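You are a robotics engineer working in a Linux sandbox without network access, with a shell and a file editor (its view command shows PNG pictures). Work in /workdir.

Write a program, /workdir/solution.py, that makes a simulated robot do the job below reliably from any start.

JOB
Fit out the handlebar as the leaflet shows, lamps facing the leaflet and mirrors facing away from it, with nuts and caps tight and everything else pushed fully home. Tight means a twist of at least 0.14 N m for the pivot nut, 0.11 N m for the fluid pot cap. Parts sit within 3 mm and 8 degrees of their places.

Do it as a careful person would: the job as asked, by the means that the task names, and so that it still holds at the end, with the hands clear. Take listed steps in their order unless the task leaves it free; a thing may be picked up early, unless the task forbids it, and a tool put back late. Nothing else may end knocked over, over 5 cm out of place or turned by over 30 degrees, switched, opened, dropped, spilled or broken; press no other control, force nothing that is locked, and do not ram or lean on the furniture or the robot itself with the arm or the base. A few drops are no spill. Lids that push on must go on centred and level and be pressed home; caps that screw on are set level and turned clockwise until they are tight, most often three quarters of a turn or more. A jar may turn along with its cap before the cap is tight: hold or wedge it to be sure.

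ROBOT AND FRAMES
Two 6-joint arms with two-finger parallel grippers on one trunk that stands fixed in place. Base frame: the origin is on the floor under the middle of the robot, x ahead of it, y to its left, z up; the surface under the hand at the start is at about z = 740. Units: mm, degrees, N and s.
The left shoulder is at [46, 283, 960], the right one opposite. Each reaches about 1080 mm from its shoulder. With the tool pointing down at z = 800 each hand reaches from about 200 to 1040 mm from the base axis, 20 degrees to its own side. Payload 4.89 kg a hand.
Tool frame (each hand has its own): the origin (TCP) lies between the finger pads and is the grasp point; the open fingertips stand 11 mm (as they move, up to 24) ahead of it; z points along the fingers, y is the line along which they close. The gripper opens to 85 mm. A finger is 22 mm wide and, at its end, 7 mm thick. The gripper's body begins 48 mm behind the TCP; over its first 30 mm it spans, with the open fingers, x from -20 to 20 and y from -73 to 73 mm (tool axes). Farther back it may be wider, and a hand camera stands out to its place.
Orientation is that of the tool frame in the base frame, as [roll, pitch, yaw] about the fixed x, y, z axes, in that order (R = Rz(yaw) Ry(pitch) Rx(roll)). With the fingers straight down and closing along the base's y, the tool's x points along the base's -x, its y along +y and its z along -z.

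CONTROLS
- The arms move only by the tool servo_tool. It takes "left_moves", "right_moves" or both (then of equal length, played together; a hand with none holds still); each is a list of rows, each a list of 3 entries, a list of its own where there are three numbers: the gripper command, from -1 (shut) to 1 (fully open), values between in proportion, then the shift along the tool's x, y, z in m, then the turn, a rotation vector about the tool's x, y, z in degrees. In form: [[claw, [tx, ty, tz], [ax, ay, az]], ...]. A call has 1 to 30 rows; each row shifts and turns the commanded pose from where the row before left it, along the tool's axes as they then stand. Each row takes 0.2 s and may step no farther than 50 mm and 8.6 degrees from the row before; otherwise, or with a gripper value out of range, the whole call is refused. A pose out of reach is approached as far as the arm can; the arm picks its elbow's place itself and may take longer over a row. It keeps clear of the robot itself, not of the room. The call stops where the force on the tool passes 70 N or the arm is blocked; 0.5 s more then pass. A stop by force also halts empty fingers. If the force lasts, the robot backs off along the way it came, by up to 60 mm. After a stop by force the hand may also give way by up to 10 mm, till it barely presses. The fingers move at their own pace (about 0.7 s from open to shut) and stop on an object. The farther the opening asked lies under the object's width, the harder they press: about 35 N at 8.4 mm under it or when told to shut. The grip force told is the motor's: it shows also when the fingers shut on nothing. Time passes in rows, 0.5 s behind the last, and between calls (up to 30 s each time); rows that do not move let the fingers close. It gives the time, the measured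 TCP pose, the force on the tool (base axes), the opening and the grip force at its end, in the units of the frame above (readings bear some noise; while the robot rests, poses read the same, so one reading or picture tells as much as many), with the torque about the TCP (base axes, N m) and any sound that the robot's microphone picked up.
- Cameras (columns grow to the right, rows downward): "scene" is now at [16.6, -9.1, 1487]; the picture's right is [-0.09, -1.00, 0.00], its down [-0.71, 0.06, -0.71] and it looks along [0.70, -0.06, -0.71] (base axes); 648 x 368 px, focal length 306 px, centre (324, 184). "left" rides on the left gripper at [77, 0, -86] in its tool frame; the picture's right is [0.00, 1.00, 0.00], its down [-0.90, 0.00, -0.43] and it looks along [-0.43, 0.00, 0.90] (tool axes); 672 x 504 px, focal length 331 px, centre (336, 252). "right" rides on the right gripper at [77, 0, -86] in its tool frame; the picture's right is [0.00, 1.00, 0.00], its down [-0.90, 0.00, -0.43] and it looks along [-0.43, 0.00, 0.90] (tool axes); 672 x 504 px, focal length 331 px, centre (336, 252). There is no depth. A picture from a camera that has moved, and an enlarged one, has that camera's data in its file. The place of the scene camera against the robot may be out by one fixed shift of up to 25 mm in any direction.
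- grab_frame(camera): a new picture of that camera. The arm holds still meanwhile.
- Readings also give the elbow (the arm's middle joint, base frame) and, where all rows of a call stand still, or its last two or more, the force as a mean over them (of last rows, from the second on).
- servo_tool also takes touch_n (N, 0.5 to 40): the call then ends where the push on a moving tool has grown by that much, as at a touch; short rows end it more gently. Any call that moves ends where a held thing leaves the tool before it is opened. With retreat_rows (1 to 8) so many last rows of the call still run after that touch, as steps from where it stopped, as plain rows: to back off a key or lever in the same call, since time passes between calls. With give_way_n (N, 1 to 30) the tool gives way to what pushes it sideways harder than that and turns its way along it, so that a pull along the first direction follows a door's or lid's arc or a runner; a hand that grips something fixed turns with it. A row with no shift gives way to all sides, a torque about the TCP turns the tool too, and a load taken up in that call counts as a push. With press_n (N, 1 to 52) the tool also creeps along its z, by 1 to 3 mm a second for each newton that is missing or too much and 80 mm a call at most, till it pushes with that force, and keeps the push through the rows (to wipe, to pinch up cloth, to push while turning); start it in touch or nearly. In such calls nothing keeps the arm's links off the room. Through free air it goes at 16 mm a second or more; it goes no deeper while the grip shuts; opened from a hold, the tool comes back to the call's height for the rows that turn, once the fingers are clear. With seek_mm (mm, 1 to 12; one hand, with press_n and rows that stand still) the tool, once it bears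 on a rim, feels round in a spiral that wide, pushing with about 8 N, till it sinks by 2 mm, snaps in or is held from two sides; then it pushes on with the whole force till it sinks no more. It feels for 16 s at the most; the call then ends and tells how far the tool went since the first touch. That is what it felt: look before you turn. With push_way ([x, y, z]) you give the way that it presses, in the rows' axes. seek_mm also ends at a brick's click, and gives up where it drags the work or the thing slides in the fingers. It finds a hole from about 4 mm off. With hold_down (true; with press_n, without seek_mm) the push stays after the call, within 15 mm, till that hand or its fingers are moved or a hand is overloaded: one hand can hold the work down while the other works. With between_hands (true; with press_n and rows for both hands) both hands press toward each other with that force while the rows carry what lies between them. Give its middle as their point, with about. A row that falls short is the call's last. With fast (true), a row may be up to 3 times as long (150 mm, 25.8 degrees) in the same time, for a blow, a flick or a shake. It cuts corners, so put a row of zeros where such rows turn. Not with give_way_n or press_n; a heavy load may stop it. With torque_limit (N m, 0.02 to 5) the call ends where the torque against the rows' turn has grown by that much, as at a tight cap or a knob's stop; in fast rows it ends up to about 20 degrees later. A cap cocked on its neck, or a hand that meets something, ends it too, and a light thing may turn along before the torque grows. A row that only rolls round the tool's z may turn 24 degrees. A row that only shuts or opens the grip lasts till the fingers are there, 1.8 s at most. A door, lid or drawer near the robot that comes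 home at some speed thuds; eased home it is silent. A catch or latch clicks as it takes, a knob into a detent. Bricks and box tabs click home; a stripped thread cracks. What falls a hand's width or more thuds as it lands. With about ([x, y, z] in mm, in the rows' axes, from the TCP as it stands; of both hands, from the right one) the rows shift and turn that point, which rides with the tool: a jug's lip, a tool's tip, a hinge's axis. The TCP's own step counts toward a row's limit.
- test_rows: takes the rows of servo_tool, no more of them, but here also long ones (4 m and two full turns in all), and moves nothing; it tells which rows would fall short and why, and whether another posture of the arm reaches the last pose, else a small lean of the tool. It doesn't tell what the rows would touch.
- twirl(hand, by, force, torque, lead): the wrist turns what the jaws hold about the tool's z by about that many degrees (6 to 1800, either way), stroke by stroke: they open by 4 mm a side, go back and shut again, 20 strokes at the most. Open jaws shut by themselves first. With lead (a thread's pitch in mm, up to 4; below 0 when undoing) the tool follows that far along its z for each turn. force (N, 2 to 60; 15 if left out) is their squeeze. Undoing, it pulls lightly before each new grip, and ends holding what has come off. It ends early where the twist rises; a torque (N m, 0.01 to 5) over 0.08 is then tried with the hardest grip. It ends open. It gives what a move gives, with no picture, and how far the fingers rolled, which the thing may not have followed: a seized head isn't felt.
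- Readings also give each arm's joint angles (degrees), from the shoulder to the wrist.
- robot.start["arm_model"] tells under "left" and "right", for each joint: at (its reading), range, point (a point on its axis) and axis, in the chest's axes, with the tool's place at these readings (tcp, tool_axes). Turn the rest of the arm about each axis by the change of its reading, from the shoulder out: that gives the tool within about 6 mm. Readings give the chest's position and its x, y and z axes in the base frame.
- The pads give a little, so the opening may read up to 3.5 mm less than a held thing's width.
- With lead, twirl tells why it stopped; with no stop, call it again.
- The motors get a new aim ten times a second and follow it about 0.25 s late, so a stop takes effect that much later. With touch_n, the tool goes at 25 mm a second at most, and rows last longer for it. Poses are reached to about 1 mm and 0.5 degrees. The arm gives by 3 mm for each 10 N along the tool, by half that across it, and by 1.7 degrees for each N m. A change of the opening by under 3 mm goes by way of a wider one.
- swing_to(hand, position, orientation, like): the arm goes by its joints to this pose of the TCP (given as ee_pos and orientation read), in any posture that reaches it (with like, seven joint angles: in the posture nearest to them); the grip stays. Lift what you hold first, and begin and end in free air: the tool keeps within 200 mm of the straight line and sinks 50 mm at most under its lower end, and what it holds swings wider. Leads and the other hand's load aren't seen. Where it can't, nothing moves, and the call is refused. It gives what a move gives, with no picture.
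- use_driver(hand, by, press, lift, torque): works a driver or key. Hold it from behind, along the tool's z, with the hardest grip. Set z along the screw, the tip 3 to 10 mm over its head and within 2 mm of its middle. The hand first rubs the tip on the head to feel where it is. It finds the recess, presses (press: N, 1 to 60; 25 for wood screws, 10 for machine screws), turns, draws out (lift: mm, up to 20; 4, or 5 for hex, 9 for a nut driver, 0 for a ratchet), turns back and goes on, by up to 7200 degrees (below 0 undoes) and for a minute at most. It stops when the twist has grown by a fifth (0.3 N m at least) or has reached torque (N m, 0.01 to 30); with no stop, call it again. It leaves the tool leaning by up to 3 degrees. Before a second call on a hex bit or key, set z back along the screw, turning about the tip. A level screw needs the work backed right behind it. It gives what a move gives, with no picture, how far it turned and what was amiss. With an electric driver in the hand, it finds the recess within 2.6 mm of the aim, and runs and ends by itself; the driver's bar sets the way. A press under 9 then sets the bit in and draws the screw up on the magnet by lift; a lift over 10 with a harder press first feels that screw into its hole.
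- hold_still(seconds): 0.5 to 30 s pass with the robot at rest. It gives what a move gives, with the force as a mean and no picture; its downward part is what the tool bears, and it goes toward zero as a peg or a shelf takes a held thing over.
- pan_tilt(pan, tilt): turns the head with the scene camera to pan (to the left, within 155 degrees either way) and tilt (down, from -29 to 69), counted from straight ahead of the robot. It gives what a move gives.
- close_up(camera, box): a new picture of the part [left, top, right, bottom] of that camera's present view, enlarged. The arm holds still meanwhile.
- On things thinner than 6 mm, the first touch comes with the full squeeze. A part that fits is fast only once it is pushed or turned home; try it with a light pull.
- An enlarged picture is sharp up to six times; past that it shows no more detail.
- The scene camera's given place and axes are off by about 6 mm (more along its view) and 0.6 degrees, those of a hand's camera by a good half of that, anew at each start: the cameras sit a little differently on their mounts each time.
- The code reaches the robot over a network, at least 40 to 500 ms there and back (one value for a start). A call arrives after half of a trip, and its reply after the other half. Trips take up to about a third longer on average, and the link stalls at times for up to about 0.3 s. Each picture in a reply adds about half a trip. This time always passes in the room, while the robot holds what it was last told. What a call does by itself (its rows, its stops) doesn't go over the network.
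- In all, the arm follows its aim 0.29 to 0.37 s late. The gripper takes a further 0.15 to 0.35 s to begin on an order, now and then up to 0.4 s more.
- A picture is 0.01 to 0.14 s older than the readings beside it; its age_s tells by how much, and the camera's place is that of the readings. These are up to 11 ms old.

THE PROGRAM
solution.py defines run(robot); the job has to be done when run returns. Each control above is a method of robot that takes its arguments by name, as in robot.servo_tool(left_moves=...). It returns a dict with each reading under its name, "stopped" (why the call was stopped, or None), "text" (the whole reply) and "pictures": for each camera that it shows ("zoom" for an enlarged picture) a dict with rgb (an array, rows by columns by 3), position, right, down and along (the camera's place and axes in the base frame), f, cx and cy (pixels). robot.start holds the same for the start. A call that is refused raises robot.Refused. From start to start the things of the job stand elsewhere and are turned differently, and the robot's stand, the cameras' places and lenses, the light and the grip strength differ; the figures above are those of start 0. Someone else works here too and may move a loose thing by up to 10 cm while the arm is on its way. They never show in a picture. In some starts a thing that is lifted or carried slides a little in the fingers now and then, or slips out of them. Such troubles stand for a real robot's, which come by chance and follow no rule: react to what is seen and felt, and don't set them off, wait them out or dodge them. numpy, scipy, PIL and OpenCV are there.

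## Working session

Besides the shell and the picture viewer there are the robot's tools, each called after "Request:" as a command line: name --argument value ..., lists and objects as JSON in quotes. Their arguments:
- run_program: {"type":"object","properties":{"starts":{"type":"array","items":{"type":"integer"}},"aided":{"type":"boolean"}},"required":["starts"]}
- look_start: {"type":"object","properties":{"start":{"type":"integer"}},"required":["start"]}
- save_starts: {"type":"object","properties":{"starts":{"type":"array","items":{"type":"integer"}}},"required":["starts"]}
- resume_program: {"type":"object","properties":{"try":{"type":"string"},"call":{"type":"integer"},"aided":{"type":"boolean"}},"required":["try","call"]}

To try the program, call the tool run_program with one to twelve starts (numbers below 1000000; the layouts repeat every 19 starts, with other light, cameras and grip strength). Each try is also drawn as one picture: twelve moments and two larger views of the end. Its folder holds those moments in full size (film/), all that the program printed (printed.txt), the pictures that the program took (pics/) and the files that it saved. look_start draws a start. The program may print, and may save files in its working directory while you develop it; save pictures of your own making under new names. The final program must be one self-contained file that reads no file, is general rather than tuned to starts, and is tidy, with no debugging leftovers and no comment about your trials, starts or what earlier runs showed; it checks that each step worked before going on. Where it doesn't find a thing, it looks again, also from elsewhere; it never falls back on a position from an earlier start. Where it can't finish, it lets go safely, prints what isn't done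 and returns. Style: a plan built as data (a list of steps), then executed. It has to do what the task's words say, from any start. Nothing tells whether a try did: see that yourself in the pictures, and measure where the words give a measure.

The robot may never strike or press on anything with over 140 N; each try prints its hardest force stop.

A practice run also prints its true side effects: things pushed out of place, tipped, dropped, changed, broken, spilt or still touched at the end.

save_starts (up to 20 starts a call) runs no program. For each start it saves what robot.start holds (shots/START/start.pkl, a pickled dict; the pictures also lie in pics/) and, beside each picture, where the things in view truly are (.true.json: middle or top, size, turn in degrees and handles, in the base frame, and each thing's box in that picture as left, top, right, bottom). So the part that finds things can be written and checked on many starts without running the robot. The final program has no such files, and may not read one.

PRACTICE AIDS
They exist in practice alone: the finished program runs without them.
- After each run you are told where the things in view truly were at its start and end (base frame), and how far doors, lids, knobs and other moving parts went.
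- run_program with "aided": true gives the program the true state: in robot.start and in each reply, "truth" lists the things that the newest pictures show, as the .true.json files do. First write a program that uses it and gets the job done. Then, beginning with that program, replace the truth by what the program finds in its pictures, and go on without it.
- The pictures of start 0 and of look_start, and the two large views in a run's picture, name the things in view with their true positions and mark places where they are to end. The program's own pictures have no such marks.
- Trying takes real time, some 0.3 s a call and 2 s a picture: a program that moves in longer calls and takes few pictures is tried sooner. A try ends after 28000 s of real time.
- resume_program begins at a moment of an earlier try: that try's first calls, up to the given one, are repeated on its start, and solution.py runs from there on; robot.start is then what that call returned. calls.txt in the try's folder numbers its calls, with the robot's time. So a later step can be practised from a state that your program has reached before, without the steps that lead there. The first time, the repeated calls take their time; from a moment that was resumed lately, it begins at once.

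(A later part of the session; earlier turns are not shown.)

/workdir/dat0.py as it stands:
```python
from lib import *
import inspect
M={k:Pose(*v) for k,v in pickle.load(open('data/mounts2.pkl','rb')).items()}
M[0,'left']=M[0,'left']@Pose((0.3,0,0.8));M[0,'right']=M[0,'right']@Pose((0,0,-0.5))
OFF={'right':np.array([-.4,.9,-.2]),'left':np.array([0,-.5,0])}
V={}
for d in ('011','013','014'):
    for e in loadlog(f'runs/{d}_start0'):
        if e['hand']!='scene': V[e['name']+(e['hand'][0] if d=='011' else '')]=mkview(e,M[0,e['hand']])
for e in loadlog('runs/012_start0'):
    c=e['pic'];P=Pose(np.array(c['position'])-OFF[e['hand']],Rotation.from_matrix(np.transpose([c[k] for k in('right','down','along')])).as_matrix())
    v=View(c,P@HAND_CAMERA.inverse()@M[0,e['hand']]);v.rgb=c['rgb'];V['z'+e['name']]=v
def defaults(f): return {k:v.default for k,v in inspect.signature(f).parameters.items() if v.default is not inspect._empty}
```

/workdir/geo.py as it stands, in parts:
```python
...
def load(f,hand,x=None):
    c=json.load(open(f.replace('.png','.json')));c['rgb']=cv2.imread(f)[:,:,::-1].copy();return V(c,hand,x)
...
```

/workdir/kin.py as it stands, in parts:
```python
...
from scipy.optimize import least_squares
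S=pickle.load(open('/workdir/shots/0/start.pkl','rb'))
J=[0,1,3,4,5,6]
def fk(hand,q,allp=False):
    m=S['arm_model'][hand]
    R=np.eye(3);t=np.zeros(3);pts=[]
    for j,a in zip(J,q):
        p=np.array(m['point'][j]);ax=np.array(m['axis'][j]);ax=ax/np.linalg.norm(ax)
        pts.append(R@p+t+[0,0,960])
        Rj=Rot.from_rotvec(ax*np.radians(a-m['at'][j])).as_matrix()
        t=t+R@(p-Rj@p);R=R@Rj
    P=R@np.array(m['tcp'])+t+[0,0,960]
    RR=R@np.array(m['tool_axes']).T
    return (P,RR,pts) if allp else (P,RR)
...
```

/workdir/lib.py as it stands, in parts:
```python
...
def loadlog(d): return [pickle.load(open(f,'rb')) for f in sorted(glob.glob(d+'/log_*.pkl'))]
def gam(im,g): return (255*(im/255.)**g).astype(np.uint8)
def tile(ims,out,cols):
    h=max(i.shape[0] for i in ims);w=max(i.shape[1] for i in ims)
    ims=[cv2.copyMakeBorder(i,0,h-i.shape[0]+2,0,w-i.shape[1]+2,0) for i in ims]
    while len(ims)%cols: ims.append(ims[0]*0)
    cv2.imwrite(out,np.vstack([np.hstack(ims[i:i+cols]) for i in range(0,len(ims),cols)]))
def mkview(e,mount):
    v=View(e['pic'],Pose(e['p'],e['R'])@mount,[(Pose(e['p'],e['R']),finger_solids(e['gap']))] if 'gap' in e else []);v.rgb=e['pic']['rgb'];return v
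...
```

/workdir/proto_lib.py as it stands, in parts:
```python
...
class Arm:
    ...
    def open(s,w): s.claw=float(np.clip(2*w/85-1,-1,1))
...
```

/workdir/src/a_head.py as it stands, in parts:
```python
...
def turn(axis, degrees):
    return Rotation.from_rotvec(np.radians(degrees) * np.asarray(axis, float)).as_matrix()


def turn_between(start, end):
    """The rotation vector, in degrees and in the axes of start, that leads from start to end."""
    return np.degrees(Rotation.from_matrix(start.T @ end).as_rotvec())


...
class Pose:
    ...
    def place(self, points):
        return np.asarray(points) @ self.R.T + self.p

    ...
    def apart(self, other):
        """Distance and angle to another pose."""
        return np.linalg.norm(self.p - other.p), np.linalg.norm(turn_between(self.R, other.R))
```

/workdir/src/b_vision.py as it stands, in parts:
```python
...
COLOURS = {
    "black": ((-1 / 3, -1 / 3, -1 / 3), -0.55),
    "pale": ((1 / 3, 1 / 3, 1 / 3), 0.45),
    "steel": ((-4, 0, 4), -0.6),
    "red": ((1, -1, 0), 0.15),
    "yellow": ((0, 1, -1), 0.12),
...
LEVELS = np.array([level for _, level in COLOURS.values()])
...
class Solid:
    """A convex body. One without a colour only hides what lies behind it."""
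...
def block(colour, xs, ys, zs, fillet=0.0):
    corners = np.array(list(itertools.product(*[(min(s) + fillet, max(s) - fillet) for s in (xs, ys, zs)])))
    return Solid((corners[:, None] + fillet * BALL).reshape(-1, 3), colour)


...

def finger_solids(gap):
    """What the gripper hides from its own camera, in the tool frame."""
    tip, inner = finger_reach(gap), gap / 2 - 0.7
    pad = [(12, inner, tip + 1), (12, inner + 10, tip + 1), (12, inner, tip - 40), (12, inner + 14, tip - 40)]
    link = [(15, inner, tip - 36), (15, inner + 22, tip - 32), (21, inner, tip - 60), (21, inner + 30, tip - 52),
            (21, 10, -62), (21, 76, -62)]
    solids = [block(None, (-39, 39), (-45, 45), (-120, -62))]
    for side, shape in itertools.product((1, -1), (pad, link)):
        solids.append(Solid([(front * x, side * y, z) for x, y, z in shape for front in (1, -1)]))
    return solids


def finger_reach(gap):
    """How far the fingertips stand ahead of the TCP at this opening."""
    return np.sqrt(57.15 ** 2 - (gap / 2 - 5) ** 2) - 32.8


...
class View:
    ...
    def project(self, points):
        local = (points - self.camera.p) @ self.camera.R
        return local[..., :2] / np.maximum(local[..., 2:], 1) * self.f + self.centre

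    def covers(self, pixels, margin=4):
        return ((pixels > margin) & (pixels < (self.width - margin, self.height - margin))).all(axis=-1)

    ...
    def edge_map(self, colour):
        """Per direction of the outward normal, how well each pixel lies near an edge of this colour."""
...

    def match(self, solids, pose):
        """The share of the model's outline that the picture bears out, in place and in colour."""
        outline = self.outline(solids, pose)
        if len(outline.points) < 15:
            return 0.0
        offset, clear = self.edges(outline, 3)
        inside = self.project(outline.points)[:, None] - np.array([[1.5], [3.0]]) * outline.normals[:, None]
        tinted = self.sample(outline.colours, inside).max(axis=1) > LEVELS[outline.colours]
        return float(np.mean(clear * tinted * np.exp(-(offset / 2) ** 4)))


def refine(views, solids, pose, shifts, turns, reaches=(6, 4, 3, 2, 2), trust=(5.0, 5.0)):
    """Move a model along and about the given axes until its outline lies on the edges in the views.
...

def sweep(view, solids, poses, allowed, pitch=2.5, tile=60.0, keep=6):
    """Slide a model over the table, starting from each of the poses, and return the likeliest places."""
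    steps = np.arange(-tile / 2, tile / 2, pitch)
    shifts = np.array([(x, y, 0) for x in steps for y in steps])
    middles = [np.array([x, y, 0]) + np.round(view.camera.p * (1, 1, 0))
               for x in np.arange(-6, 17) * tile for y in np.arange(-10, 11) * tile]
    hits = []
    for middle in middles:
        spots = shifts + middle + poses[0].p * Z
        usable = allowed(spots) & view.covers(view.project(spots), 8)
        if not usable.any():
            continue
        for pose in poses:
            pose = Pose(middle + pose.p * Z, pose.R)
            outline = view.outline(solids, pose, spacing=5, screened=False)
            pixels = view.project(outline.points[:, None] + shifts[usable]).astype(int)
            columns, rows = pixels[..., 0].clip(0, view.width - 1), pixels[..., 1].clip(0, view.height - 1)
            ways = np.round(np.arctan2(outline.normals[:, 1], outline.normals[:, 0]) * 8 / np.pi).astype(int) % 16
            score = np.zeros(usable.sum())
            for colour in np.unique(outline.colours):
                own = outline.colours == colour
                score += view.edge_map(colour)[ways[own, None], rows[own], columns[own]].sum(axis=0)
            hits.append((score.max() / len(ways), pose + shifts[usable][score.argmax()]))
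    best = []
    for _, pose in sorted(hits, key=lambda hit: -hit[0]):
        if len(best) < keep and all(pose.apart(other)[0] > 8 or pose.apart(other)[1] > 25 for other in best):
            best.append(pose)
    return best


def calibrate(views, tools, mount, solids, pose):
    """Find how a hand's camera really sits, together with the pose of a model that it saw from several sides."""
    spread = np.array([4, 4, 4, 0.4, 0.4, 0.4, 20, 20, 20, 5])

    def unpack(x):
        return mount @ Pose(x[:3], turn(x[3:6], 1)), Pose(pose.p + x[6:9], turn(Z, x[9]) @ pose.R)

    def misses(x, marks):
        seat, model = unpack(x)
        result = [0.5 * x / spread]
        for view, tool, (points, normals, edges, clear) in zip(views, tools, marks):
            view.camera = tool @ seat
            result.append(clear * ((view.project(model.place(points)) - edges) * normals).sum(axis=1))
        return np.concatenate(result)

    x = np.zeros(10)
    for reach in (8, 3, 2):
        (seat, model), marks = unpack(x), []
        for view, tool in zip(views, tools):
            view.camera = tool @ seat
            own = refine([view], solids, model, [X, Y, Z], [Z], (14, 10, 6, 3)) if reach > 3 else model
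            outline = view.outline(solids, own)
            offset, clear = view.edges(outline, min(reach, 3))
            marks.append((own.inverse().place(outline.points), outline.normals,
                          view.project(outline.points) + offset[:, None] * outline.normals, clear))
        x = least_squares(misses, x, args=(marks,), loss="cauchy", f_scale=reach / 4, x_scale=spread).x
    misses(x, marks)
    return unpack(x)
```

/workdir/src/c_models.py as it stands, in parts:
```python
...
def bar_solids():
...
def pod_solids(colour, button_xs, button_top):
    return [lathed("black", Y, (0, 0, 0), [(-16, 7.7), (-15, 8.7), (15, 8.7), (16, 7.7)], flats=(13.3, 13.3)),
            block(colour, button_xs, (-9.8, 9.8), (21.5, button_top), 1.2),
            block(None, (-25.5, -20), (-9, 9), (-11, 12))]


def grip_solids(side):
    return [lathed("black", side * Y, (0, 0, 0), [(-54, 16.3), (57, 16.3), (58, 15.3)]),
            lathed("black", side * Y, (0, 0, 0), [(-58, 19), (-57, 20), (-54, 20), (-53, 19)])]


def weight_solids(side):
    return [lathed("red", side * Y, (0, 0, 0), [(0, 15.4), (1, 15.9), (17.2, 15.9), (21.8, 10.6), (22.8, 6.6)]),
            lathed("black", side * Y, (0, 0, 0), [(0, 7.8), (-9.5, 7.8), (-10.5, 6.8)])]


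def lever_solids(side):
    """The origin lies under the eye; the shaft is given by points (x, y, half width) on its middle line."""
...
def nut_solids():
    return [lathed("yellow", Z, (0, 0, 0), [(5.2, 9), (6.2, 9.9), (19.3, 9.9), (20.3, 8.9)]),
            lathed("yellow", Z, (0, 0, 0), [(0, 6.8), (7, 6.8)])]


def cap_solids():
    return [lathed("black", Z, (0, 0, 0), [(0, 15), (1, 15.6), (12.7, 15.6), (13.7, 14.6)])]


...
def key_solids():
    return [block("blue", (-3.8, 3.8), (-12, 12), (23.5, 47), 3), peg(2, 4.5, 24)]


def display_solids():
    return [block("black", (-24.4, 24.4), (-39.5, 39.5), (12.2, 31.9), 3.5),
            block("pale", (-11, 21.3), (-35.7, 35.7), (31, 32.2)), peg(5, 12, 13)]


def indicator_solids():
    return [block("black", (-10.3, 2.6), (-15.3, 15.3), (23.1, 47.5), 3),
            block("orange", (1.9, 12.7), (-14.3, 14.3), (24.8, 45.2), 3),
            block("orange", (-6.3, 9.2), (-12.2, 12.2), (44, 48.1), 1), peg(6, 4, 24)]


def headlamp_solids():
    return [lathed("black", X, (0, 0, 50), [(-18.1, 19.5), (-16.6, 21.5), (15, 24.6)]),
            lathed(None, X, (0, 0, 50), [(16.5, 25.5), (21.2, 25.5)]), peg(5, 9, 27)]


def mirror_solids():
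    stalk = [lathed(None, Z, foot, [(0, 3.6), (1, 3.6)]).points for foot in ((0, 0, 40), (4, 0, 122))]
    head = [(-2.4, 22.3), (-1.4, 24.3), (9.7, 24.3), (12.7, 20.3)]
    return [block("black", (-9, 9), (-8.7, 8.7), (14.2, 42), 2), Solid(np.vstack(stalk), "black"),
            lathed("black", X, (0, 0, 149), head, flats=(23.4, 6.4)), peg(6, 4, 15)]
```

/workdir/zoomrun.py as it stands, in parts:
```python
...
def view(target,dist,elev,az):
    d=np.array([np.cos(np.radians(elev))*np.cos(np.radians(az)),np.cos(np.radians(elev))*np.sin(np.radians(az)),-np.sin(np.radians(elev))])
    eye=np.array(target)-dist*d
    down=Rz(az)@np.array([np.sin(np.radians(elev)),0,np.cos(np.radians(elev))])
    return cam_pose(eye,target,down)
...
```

```bash
cd /workdir; cat runs/011_start0/solution.py | tail -40; python3 -c "
from lib import *
L=loadlog('runs/011_start0')
for e in L: print(e['name'],e['hand'],e.get('p'),e.get('gap'),list(e))
tile([e['pic']['rgb'][:,:,::-1] for e in L if e['hand']=='left'][:6],'/tmp/a.png',3)
L=loadlog('runs/011_start10')
tile([e['pic']['rgb'][:,:,::-1] for e in L if e['hand']=='right'][:7],'/tmp/b.png',3)
"
```

```text
        tcp=np.array([c[0],c[1],tipz+lead(w)])
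        s.go([s.cp[0],s.cp[1],max(safe,s.cp[2])]);s.go([c[0],c[1],safe],R);s.go(tcp+[0,0,70]);s.sync();s.shot(name+' above')
        s.go(tcp+[0,0,15],step=15);s.go(tcp,step=5,touch_n=6,tag=name+' down');s.jaw(0,'shut');s.shot(name+' held0')
        off=s.p-np.array(c);off[0]=0
        s.go(s.cp+[0,0,25],step=5,tag='lift');s.go([c[0],c[1],safe]);s.shot(name+' held1')
        return off
def scene(robot,X,rad,tag):
    c=robot.start.get('pictures',{}).get('scene') or SC[0]
    q=(np.array(X)-c['position'])@np.array([c['right'],c['down'],c['along']]).T
    u=q[0]/q[2]*c['f']+324;v=q[1]/q[2]*c['f']+184;h=max(31,rad*c['f']/q[2]);w=h*648/368
    robot.close_up(camera='scene',box=[int(u-w),int(v-h),int(u+w),int(v+h)])
SC=[{"position": [16.6, -9.1, 1487.0], "right": [-0.0884, -0.9961, 0.0], "down": [-0.7057, 0.0626, -0.7058], "along": [0.703, -0.0624, -0.7084], "f": 306.2}]
CAM_P=np.array([77.,0,-86])
CAM_R=np.array([[0,1,0],[-0.9029,0,-0.43],[-0.43,0,0.9029]]).T
def unit(v):
    v=np.asarray(v,float); return v/np.linalg.norm(v)
def cam_pose(eye,target,down):
    a=unit(np.subtract(target,eye)); d=unit(np.asarray(down,float)-a*np.dot(a,down)); r=np.cross(d,a)
    Rc=np.array([r,d,a]).T
    R=Rc@CAM_R.T
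    return np.asarray(eye,float)-R@CAM_P,R
def rpy(R): return [float(x) for x in Rot.from_matrix(R).as_euler('xyz',degrees=True)]
def view(target,dist,elev,az):
    d=np.array([np.cos(np.radians(elev))*np.cos(np.radians(az)),np.cos(np.radians(elev))*np.sin(np.radians(az)),-np.sin(np.radians(elev))])
    eye=np.array(target)-dist*d
    down=Rz(az)@np.array([np.sin(np.radians(elev)),0,np.cos(np.radians(elev))])
    return cam_pose(eye,target,down)
def run(robot):
    t0=time.time()
    L=Arm(robot,'left');A=Arm(robot,'right')
    L.go([500,430,1100],DOWN);A.go([500,-510,1100],DOWN)
    robot.pan_tilt(pan=-3,tilt=45)
    LOG.append(dict(hand='scene',name='scene',pic=robot.grab_frame(camera='scene')['pictures']['scene']));pickle.dump(LOG[-1],open('log_001.pkl','wb'))
    LOG.append(dict(hand='scene',name='scenez',pic=robot.close_up(camera='scene',box=[180,110,468,274])['pictures']['zoom']));pickle.dump(LOG[-1],open('log_002.pkl','wb'))
    for a,sg in ((A,-1),(L,1)):
        a.take(robot.hold_still(seconds=0.5));y=-40
        for i,v in enumerate([((620,y+sg*360,750),330,80,0),((600,y+sg*110,750),330,80,0),((770,y+sg*30,810),290,42,0),((780,y+sg*40,810),280,65,-sg*75),((770,y+sg*30,810),260,68,0),((760,y+sg*50,810),270,62,sg*70),((846,y+sg*380,800),330,50,0)]):
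            p,R=view(*v);a.go(p,R,still=1,tag=str(i));a.shot('v%d'%i)
        a.go([500,y+sg*470,1100],DOWN)
    print('real',time.time()-t0)
scene scene None None ['hand', 'name', 'pic']
scenez scene None None ['hand', 'name', 'pic']
v0 right [ 614.4 -396.5  972.8] 85.0 ['hand', 'name', 'p', 'R', 'gap', 'pic']
v1 right [ 591.8 -150.   969. ] 85.0 ['hand', 'name', 'p', 'R', 'gap', 'pic']
v2 right [660.4 -71.5 954.8] 85.0 ['hand', 'name', 'p', 'R', 'gap', 'pic']
v3 right [ 769.5 -122.4  976.7] 85.0 ['hand', 'name', 'p', 'R', 'gap', 'pic']
v4 right [744.2 -70.8 959.7] 85.0 ['hand', 'name', 'p', 'R', 'gap', 'pic']
v5 right [744.9 -46.9 965.6] 85.0 ['hand', 'name', 'p', 'R', 'gap', 'pic']
v6 right [ 730.1 -422.2  989.8] 85.0 ['hand', 'name', 'p', 'R', 'gap', 'pic']
v0 left [613.3 319.  969.6] 85.4 ['hand', 'name', 'p', 'R', 'gap', 'pic']
v1 left [592.9  69.5 971.5] 85.4 ['hand', 'name', 'p', 'R', 'gap', 'pic']
v2 left [658.1 -11.  954.1] 85.4 ['hand', 'name', 'p', 'R', 'gap', 'pic']
v3 left [768.9  40.5 976.7] 85.4 ['hand', 'name', 'p', 'R', 'gap', 'pic']
v4 left [744.8 -10.7 961.7] 85.4 ['hand', 'name', 'p', 'R', 'gap', 'pic']
v5 left [743.5 -33.3 965.1] 85.4 ['hand', 'name', 'p', 'R', 'gap', 'pic']
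v6 left [727.7 335.8 987.1] 85.4 ['hand', 'name', 'p', 'R', 'gap', 'pic']
```

View /tmp/b.png

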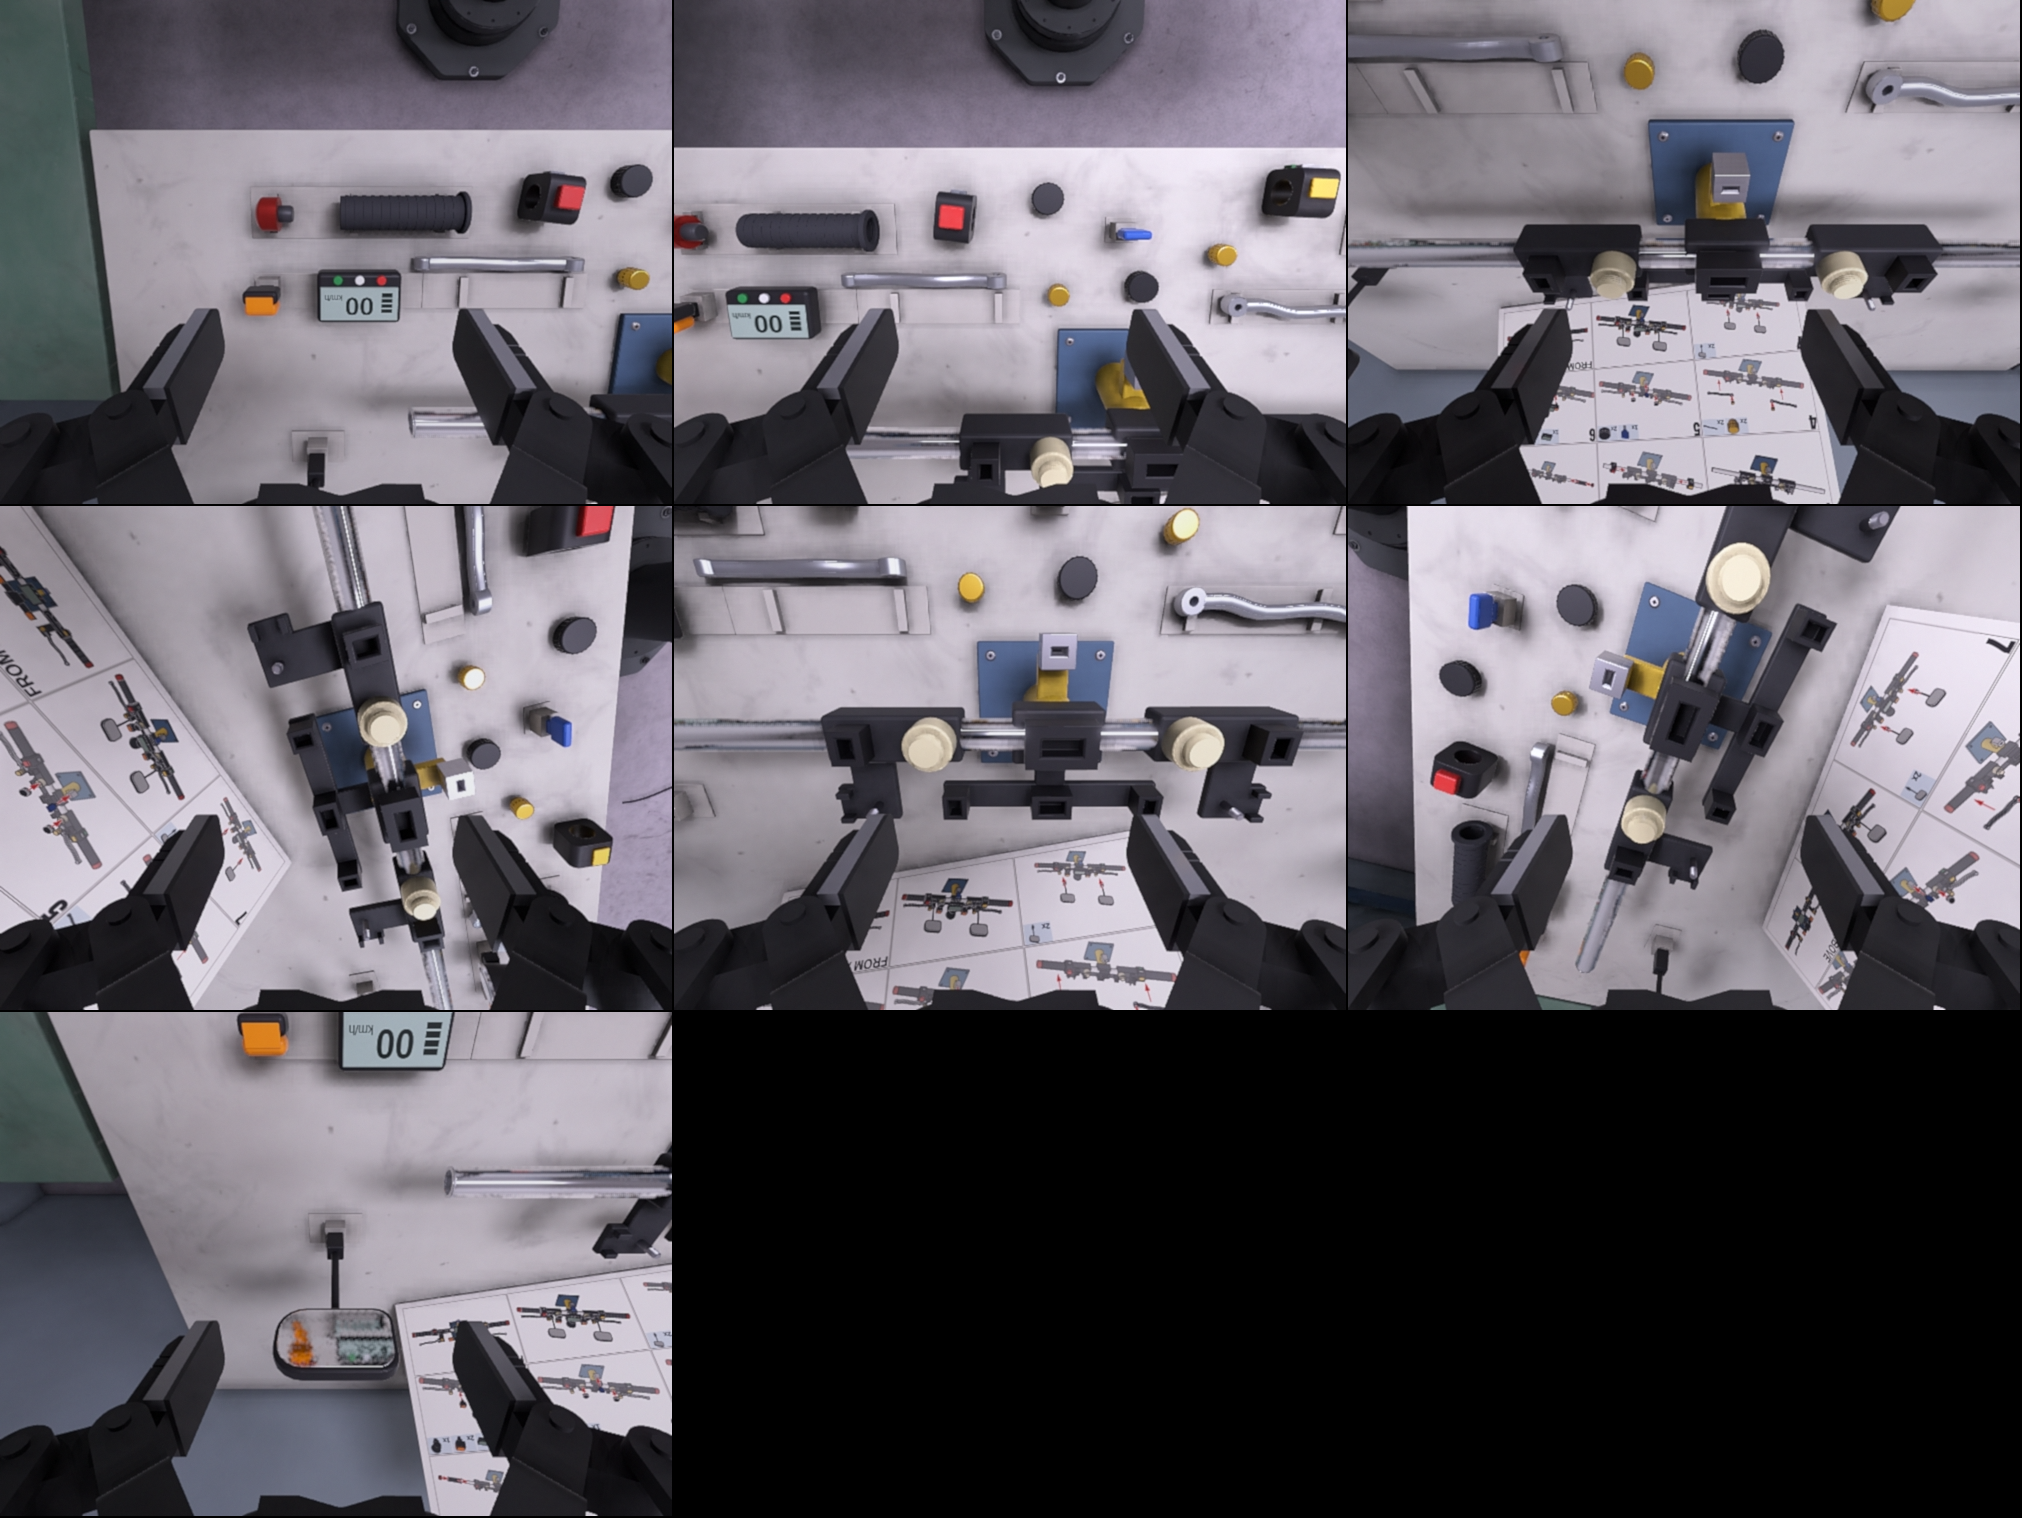

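```bash
cd /workdir; df -h . | tail -1; python3 - <<'E'
import pickle
S=pickle.load(open('shots/0/start.pkl','rb'))
print(S['arm_model']['left']['range'],list(S))
import re
s=open('src/b_vision.py').read()
a=s.index('def finger_solids');b=s.index('def finger_reach')
s=s[:a]+'''def finger_solids(gap):
    """The pads, the links and the palm at this opening, in the tool frame."""
    tip, inner = finger_reach(gap), gap / 2 - 0.5
    pad = [(11.5, inner, tip + 0.5), (11.5, inner + 8, tip + 0.5), (11.5, inner, tip - 38), (11.5, inner + 14, tip - 38)]
    joint = [(14, inner, tip - 38), (14, inner + 17, tip - 34), (20, inner, tip - 52), (20, inner + 16, tip - 44),
             (10, inner + 31, tip - 48), (10, inner + 31, tip - 60)]
    link = [(20, inner, tip - 48), (20, inner + 14, tip - 46), (10, inner + 31, tip - 54),
            (20, 8, -90), (20, 22, -95), (10, 40 + 0.35 * gap, -95)]
    solids = [block(None, (-38, 38), (-40, 40), (-150, -79))]
    for side, shape in itertools.product((1, -1), (pad, joint, link)):
        solids.append(Solid([(front * x, side * y, z) for x, y, z in shape for front in (1, -1)]))
    return solids


'''+s[b:]
open('src/b_vision.py','w').write(s)
E
python3 - <<'E'
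from dat0 import *
ims=[]
for n in ('v1r','ypod above','nutL above','key hover'):
    v=V[n];im=gam(v.rgb[:,:,::-1],0.55).copy();P,SS=v.screens[0]
    for s in SS:
        q=(P.place(s.points)-v.camera.p)@v.camera.R
        pts=P.place(s.points)
        uv=v.project(pts);h=cv2.convexHull(uv.astype(np.float32)).astype(np.int32);cv2.polylines(im,[h],True,(0,255,0),1)
    ims.append(im[200:])
tile(ims,'/tmp/a.png',2)
print(list(V))
E
```

```text
/dev/vda        252G  1.9G   80G   3% /
[[-170.0, 170.0], [-95.0, 112.0], [0.0, 0.0], [2.0, 164.0], [-66.0, 273.0], [-170.0, 170.0], [-175.0, 175.0]] ['stopped', 'text', 'time', 'left_ee_pos', 'left_orientation', 'left_force', 'left_moment', 'left_finger_gap', 'left_finger_force', 'left_joint angles', 'left_elbow', 'right_ee_pos', 'right_orientation', 'right_force', 'right_moment', 'right_finger_gap', 'right_finger_force', 'right_joint angles', 'right_elbow', 'chest position', 'chest axes', 'head pan, tilt', 'pictures', 'arm_model']
['v0r', 'v1r', 'v2r', 'v3r', 'v4r', 'v5r', 'v6r', 'v0l', 'v1l', 'v2l', 'v3l', 'v4l', 'v5l', 'v6l', 'ypod above', 'ypod held0', 'ypod hover', 'ypod home', 'ypod done', 'gripL above', 'gripL held0', 'gripL hover', 'gripL home', 'gripL done', 'wL above', 'wL held0', 'wL hover', 'wL home', 'wL done', 'levL above', 'levL held0', 'levL hover', 'levL home', 'levL done', 'nutL above', 'nutL held0', 'nutL hover', 'nutL home', 'nutL done', 'capL above', 'capL held0', 'capL hover', 'capL home', 'capL done', 'key above', 'key held0', 'key hover', 'key home', 'key done', 'head above', 'head held0', 'head hover', 'head home', 'head done', 'indL above', 'indL held0', 'indL hover', 'indL home', 'indL done', 'levR above', 'levR held0', 'levR hover', 'levR home', 'levR done', 'nutR above', 'nutR held0', 'nutR hover', 'nutR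 home', 'nutR done', 'tip', 'tip2', 'disp above', 'disp held0', 'disp hover', 'disp home', 'disp done', 'mirR above', 'mirR held0', 'mirR hover', 'mirR home', 'mirR done', 'zrpod', 'znut', 'zlevR', 'zkey', 'zcap', 'zwR', 'zgR', 'zindR', 'zdisp', 'zmirR', 'zmirRh', 'zendR', 'zstudR', 'zpotR', 'zsmirR', 'zsindR', 'zsdisp', 'zskey', 'zshead', 'zypod', 'zlevL', 'zhead', 'zendL', 'zstudL']
```

View /tmp/a.png

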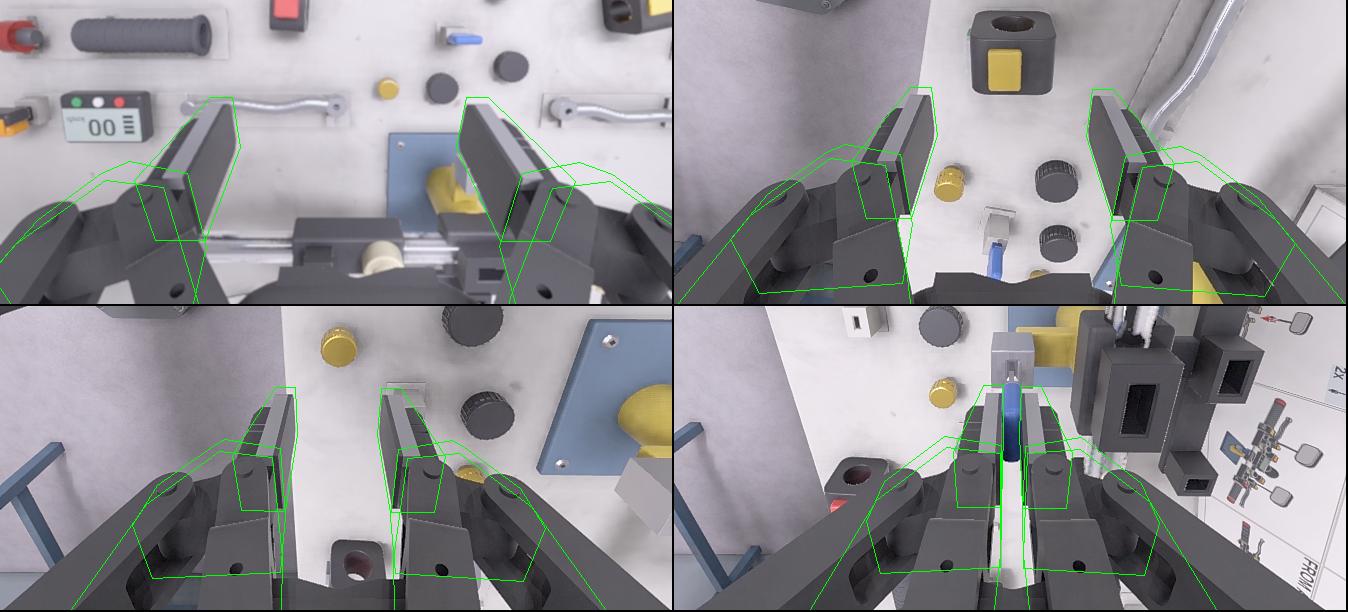

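```bash
cd /workdir; python3 - <<'E'
s=open('src/b_vision.py').read()
a=s.index('def finger_solids');b=s.index('def finger_reach')
s=s[:a]+'''def finger_solids(gap):
    """The pads, the links and the palm at this opening, in the tool frame."""
    tip, inner = finger_reach(gap), gap / 2 - 0.5

    def mirrored(corners, sides):
        return Solid([(front * x, side * y, z) for x, y, z in corners for front in (1, -1) for side in sides])

    pad = [(11.5, inner, tip + 0.5), (11.5, inner + 7.5, tip + 0.5), (11.5, inner, tip - 38),
           (11.5, inner + 8, tip - 38), (8, inner + 14, tip - 38), (8, inner + 12, tip - 19)]
    joint = [(14, inner, tip - 39), (14, inner + 12, tip - 39), (8, inner + 30, tip - 40), (8, inner + 33, tip - 50),
             (20, inner, tip - 54), (20, inner + 12, tip - 52)]
    link = [(20, inner, tip - 54), (20, inner + 12, tip - 52), (8, inner + 33, tip - 50),
            (20, 8, -90), (20, 22, -95), (8, 43 + 0.35 * gap, -90)]
    palm = [(15, 16, -48), (20, 40, -62), (38, 40, -80), (38, 40, -150)]
    return [mirrored(palm, (1, -1))] + [mirrored(shape, (side,)) for shape in (pad, joint, link) for side in (1, -1)]


'''+s[b:]
a=s.index('def sweep');b=s.index('def calibrate')
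s=s[:a]+'''def sweep(view, solids, poses, allowed, pitch=2.5, tile=75.0, keep=6):
    """Slide a model over the table, starting from each of the poses, and return the likeliest places."""
    steps = np.arange(0, tile, pitch) - tile / 2
    shifts = np.array([(x, y, 0) for x in steps for y in steps])
    body = next(solid for solid in solids if solid.colour)
    promising = view.promising(list(COLOURS).index(body.colour))
    hits = []
    for column, row in itertools.product(range(-8, 9), repeat=2):
        middle = np.array([column, row, 0]) * tile + view.camera.p * (1, 1, 0)
        spots = {}
        for pose in poses:
            centre = pose.place(body.points.mean(axis=0))
            level = round(centre[2] / 3) * 3
            if level not in spots:
                places = shifts + middle + level * Z
                pixels = view.project(places)
                usable = view.covers(pixels, 8)
                usable[usable] = promising[tuple(pixels[usable].astype(int).T[::-1])]
                usable[usable] = allowed(places[usable])
                spots[level] = shifts[usable]
            if len(spots[level]):
                pose = pose + (middle - centre * (1, 1, 0))
                scores = view.likeness(solids, pose, spots[level])
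                hits.append((scores.max(), pose + spots[level][scores.argmax()]))
    best = []
    for _, pose in sorted(hits, key=lambda hit: -hit[0]):
        if len(best) < keep and all(pose.apart(other)[0] > 8 or pose.apart(other)[1] > 25 for other in best):
            best.append(pose)
    return best


'''+s[b:]
a=s.index('    def match(self')
s=s[:a]+'''    def promising(self, colour):
        """The pixels that have this colour and lie near an edge of it."""
        tinted = cv2.dilate(self.mixes[colour], np.ones((7, 7))) > LEVELS[colour]
        return tinted & (cv2.dilate(self.edge_map(colour).max(axis=0), np.ones((61, 61))) > 0.4)

    def likeness(self, solids, pose, shifts):
        """A rough score for the model's outline at each of many shifts from the pose."""
        outline = self.outline(solids, pose, spacing=5, screened=False)
        pixels = self.project(outline.points[:, None] + shifts).astype(int)
        columns, rows = pixels[..., 0].clip(0, self.width - 1), pixels[..., 1].clip(0, self.height - 1)
        ways = np.round(np.arctan2(outline.normals[:, 1], outline.normals[:, 0]) * 8 / np.pi).astype(int) % 16
        scores = np.zeros(len(shifts))
        for colour in np.unique(outline.colours):
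            own = outline.colours == colour
            scores += self.edge_map(colour)[ways[own, None], rows[own], columns[own]].sum(axis=0)
        return scores / max(len(ways), 1)

'''+s[a:]
open('src/b_vision.py','w').write(s)
E
cat > t_detect.py <<'E'
from lib import *
import time,json,sys
MM={k:Pose(*v) for k,v in pickle.load(open('data/mounts2.pkl','rb')).items()}
def laid(h,yaws): return [Pose((0,0,740+h),turn(Z,y)) for y in yaws]
K={'ypod':(pod_solids('yellow',(-11.9,3.6),26.7),22,range(-36,37,12)),'rpod':(pod_solids('red',(-11,7.8),30.1),22,range(-36,37,12)),
 'gripL':(grip_solids(1),24,(-6,0,6)),'gripR':(grip_solids(-1),24,(-6,0,6)),'wL':(weight_solids(1),24,(0,)),'wR':(weight_solids(-1),24,(0,)),
 'levL':(lever_solids(1),9,(-8,-4,0,4,8)),'levR':(lever_solids(-1),9,(-8,-4,0,4,8)),'nut':(nut_solids(),0,(0,)),'cap':(cap_solids(),0,(0,)),
 'key':(key_solids(),6,(0,)),'disp':(display_solids(),6,(0,)),'ind':(indicator_solids(),6,(0,)),'head':(headlamp_solids(),6,(0,)),'mir':(mirror_solids(),6,(0,))}
if __name__=='__main__':
  st=int(sys.argv[1])
  for hand in ('right','left'):
    L=[e for e in loadlog(f'runs/011_start{st}') if e['hand']==hand]
    vs=[mkview(e,MM[st,hand]) for e in L]
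    bar=Pose((740,-40,840));BS=bar_solids()
    for v in vs: v.screens.append((bar,BS))
    for k,(S,h,yaws) in K.items():
        if k[-1] in 'LR' and k[-1].lower()!=hand[0]: continue
        t=time.time();out=[]
        for i in ((6,) if k=='mir' else (0,1)):
            v=vs[i]
            for P in sweep(v,S,laid(h,yaws),lambda p:(p[:,0]>490)&(p[:,0]<900)&(abs(p[:,1]+40)<560),keep=4):
                P=refine([v],S,P,[X,Y],[Z] if k not in('nut','cap') else [],(4,3,2))
                out.append((v.match(S,P),i,P))
        out.sort(key=lambda o:-o[0])
        print(hand[0],k,'%.1fs'%(time.time()-t),' | '.join('%.2f v%d %d,%d %d'%(m,i,*P.p[:2].round(),round(turn_between(np.eye(3),P.R)[2])) for m,i,P in out[:6]))
E
python3 t_detect.py 0
```

```text
r ypod 1.2s 0.99 v1 552,126 12 | 0.62 v0 551,-198 -3 | 0.35 v1 559,-199 -1 | 0.00 v0 737,-531 -24 | 0.00 v0 728,-248 23 | 0.00 v0 704,-515 -25
r rpod 1.2s 0.85 v0 551,-198 -3 | 0.68 v1 552,126 12 | 0.47 v1 559,-199 -2 | 0.26 v0 579,-458 -1 | 0.00 v0 737,-531 -24 | 0.00 v0 728,-248 23
r gripR 0.5s 0.98 v1 579,-338 0 | 0.88 v0 579,-338 0 | 0.57 v1 579,-320 0 | 0.52 v1 790,-179 0 | 0.49 v1 580,-404 1 | 0.41 v0 694,-52 0
r wR 0.1s 0.85 v0 580,-450 0 | 0.61 v1 580,-451 0 | 0.44 v1 556,-192 0 | 0.37 v0 662,-465 1 | 0.32 v0 676,-464 0 | 0.24 v0 543,-179 0
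r levR 2.6s 0.84 v0 651,-155 -4 | 0.78 v1 652,-156 -4 | 0.48 v0 660,-138 -8 | 0.47 v0 647,-139 0 | 0.41 v0 653,-261 -1 | 0.36 v1 652,-91 -2
r nut 0.1s 0.93 v0 633,-103 0 | 0.91 v1 535,4 0 | 0.83 v1 633,-104 0 | 0.67 v1 549,159 0 | 0.52 v0 671,-480 0 | 0.47 v1 673,-490 0
r cap 0.2s 1.00 v1 612,21 0 | 0.96 v1 635,-48 0 | 0.65 v0 848,-423 0 | 0.61 v1 582,-465 0 | 0.55 v1 581,-402 0 | 0.54 v0 542,-197 0
r key 0.3s 0.94 v1 580,-41 0 | 0.46 v0 678,-103 0 | 0.38 v1 676,-43 0 | 0.37 v1 676,-52 0 | 0.15 v0 752,-110 0 | 0.13 v1 762,-80 0
r disp 0.5s 1.00 v1 796,-159 0 | 0.78 v0 658,-378 0 | 0.68 v1 658,-379 0 | 0.49 v0 702,-79 0 | 0.37 v0 658,-356 0 | 0.36 v1 657,-338 1
r ind 0.4s 0.98 v0 657,-468 1 | 0.78 v1 657,-464 2 | 0.54 v1 541,-195 -2 | 0.50 v0 580,-453 -2 | 0.47 v0 641,-357 0 | 0.46 v0 641,-378 0
r head 0.2s 0.76 v1 761,-424 1 | 0.70 v0 581,-374 0 | 0.59 v0 581,-344 0 | 0.55 v1 577,-286 3 | 0.53 v1 647,-339 -3 | 0.52 v0 648,-366 -2
r mir 0.2s 0.75 v6 844,-420 0 | 0.24 v6 898,-357 -2 | 0.22 v6 819,-421 -2 | 0.22 v6 883,-361 -3
l ypod 1.1s 0.92 v0 554,126 13 | 0.61 v1 553,-198 -3 | 0.52 v1 554,122 13 | 0.42 v1 673,329 -3 | 0.36 v0 671,289 -2 | 0.00 v0 739,179 -24
l rpod 1.1s 0.99 v1 553,-197 -3 | 0.60 v0 554,126 13 | 0.37 v1 675,328 11 | 0.35 v1 553,122 13 | 0.34 v0 671,289 -2 | 0.32 v1 558,-198 -34
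l gripL 0.5s 0.96 v0 579,258 0 | 0.95 v1 578,259 0 | 0.52 v1 579,230 0 | 0.51 v1 579,340 -1 | 0.46 v0 579,333 0 | 0.45 v0 696,-27 0
l wL 0.1s 0.84 v0 580,371 -1 | 0.64 v1 579,373 0 | 0.43 v0 663,385 0 | 0.39 v1 558,-236 0 | 0.29 v0 679,386 0 | 0.21 v1 663,382 0
l levL 2.5s 0.95 v1 657,76 0 | 0.81 v1 656,71 -1 | 0.76 v0 657,75 -1 | 0.42 v0 653,54 -3 | 0.42 v0 664,61 3 | 0.38 v0 663,54 3
l nut 0.1s 0.99 v1 635,-103 0 | 0.94 v0 537,4 0 | 0.86 v1 536,5 0 | 0.78 v0 548,103 0 | 0.63 v1 549,134 0 | 0.49 v0 675,402 0
l cap 0.2s 1.00 v1 636,-46 0 | 1.00 v1 613,22 0 | 1.00 v0 614,21 0 | 0.63 v1 582,388 0 | 0.62 v0 580,383 0 | 0.51 v1 580,325 0
l key 0.3s 0.93 v1 581,-39 1 | 0.62 v1 580,-34 1 | 0.44 v0 680,25 0 | 0.34 v1 678,-22 0 | 0.19 v0 674,45 0 | 0.18 v0 747,7 0
l disp 0.4s 0.52 v1 702,-16 0 | 0.49 v0 703,-2 0 | 0.36 v1 671,311 -3 | 0.29 v1 587,234 1 | 0.28 v0 670,312 -2 | 0.28 v0 669,276 -1
l ind 0.4s 0.91 v0 658,389 0 | 0.62 v1 656,383 -1 | 0.57 v1 543,123 1 | 0.54 v0 581,374 3 | 0.40 v0 544,129 3 | 0.38 v0 573,301 0
l head 0.2s 0.98 v0 659,298 0 | 0.90 v1 658,300 2 | 0.67 v0 581,294 -1 | 0.63 v1 576,206 -2 | 0.55 v0 581,234 0 | 0.51 v1 551,-170 -3
l mir 0.2s 0.81 v6 845,340 0 | 0.17 v6 682,266 1 | 0.08 v6 813,72 -1 | 0.00 v6 814,27 0
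```

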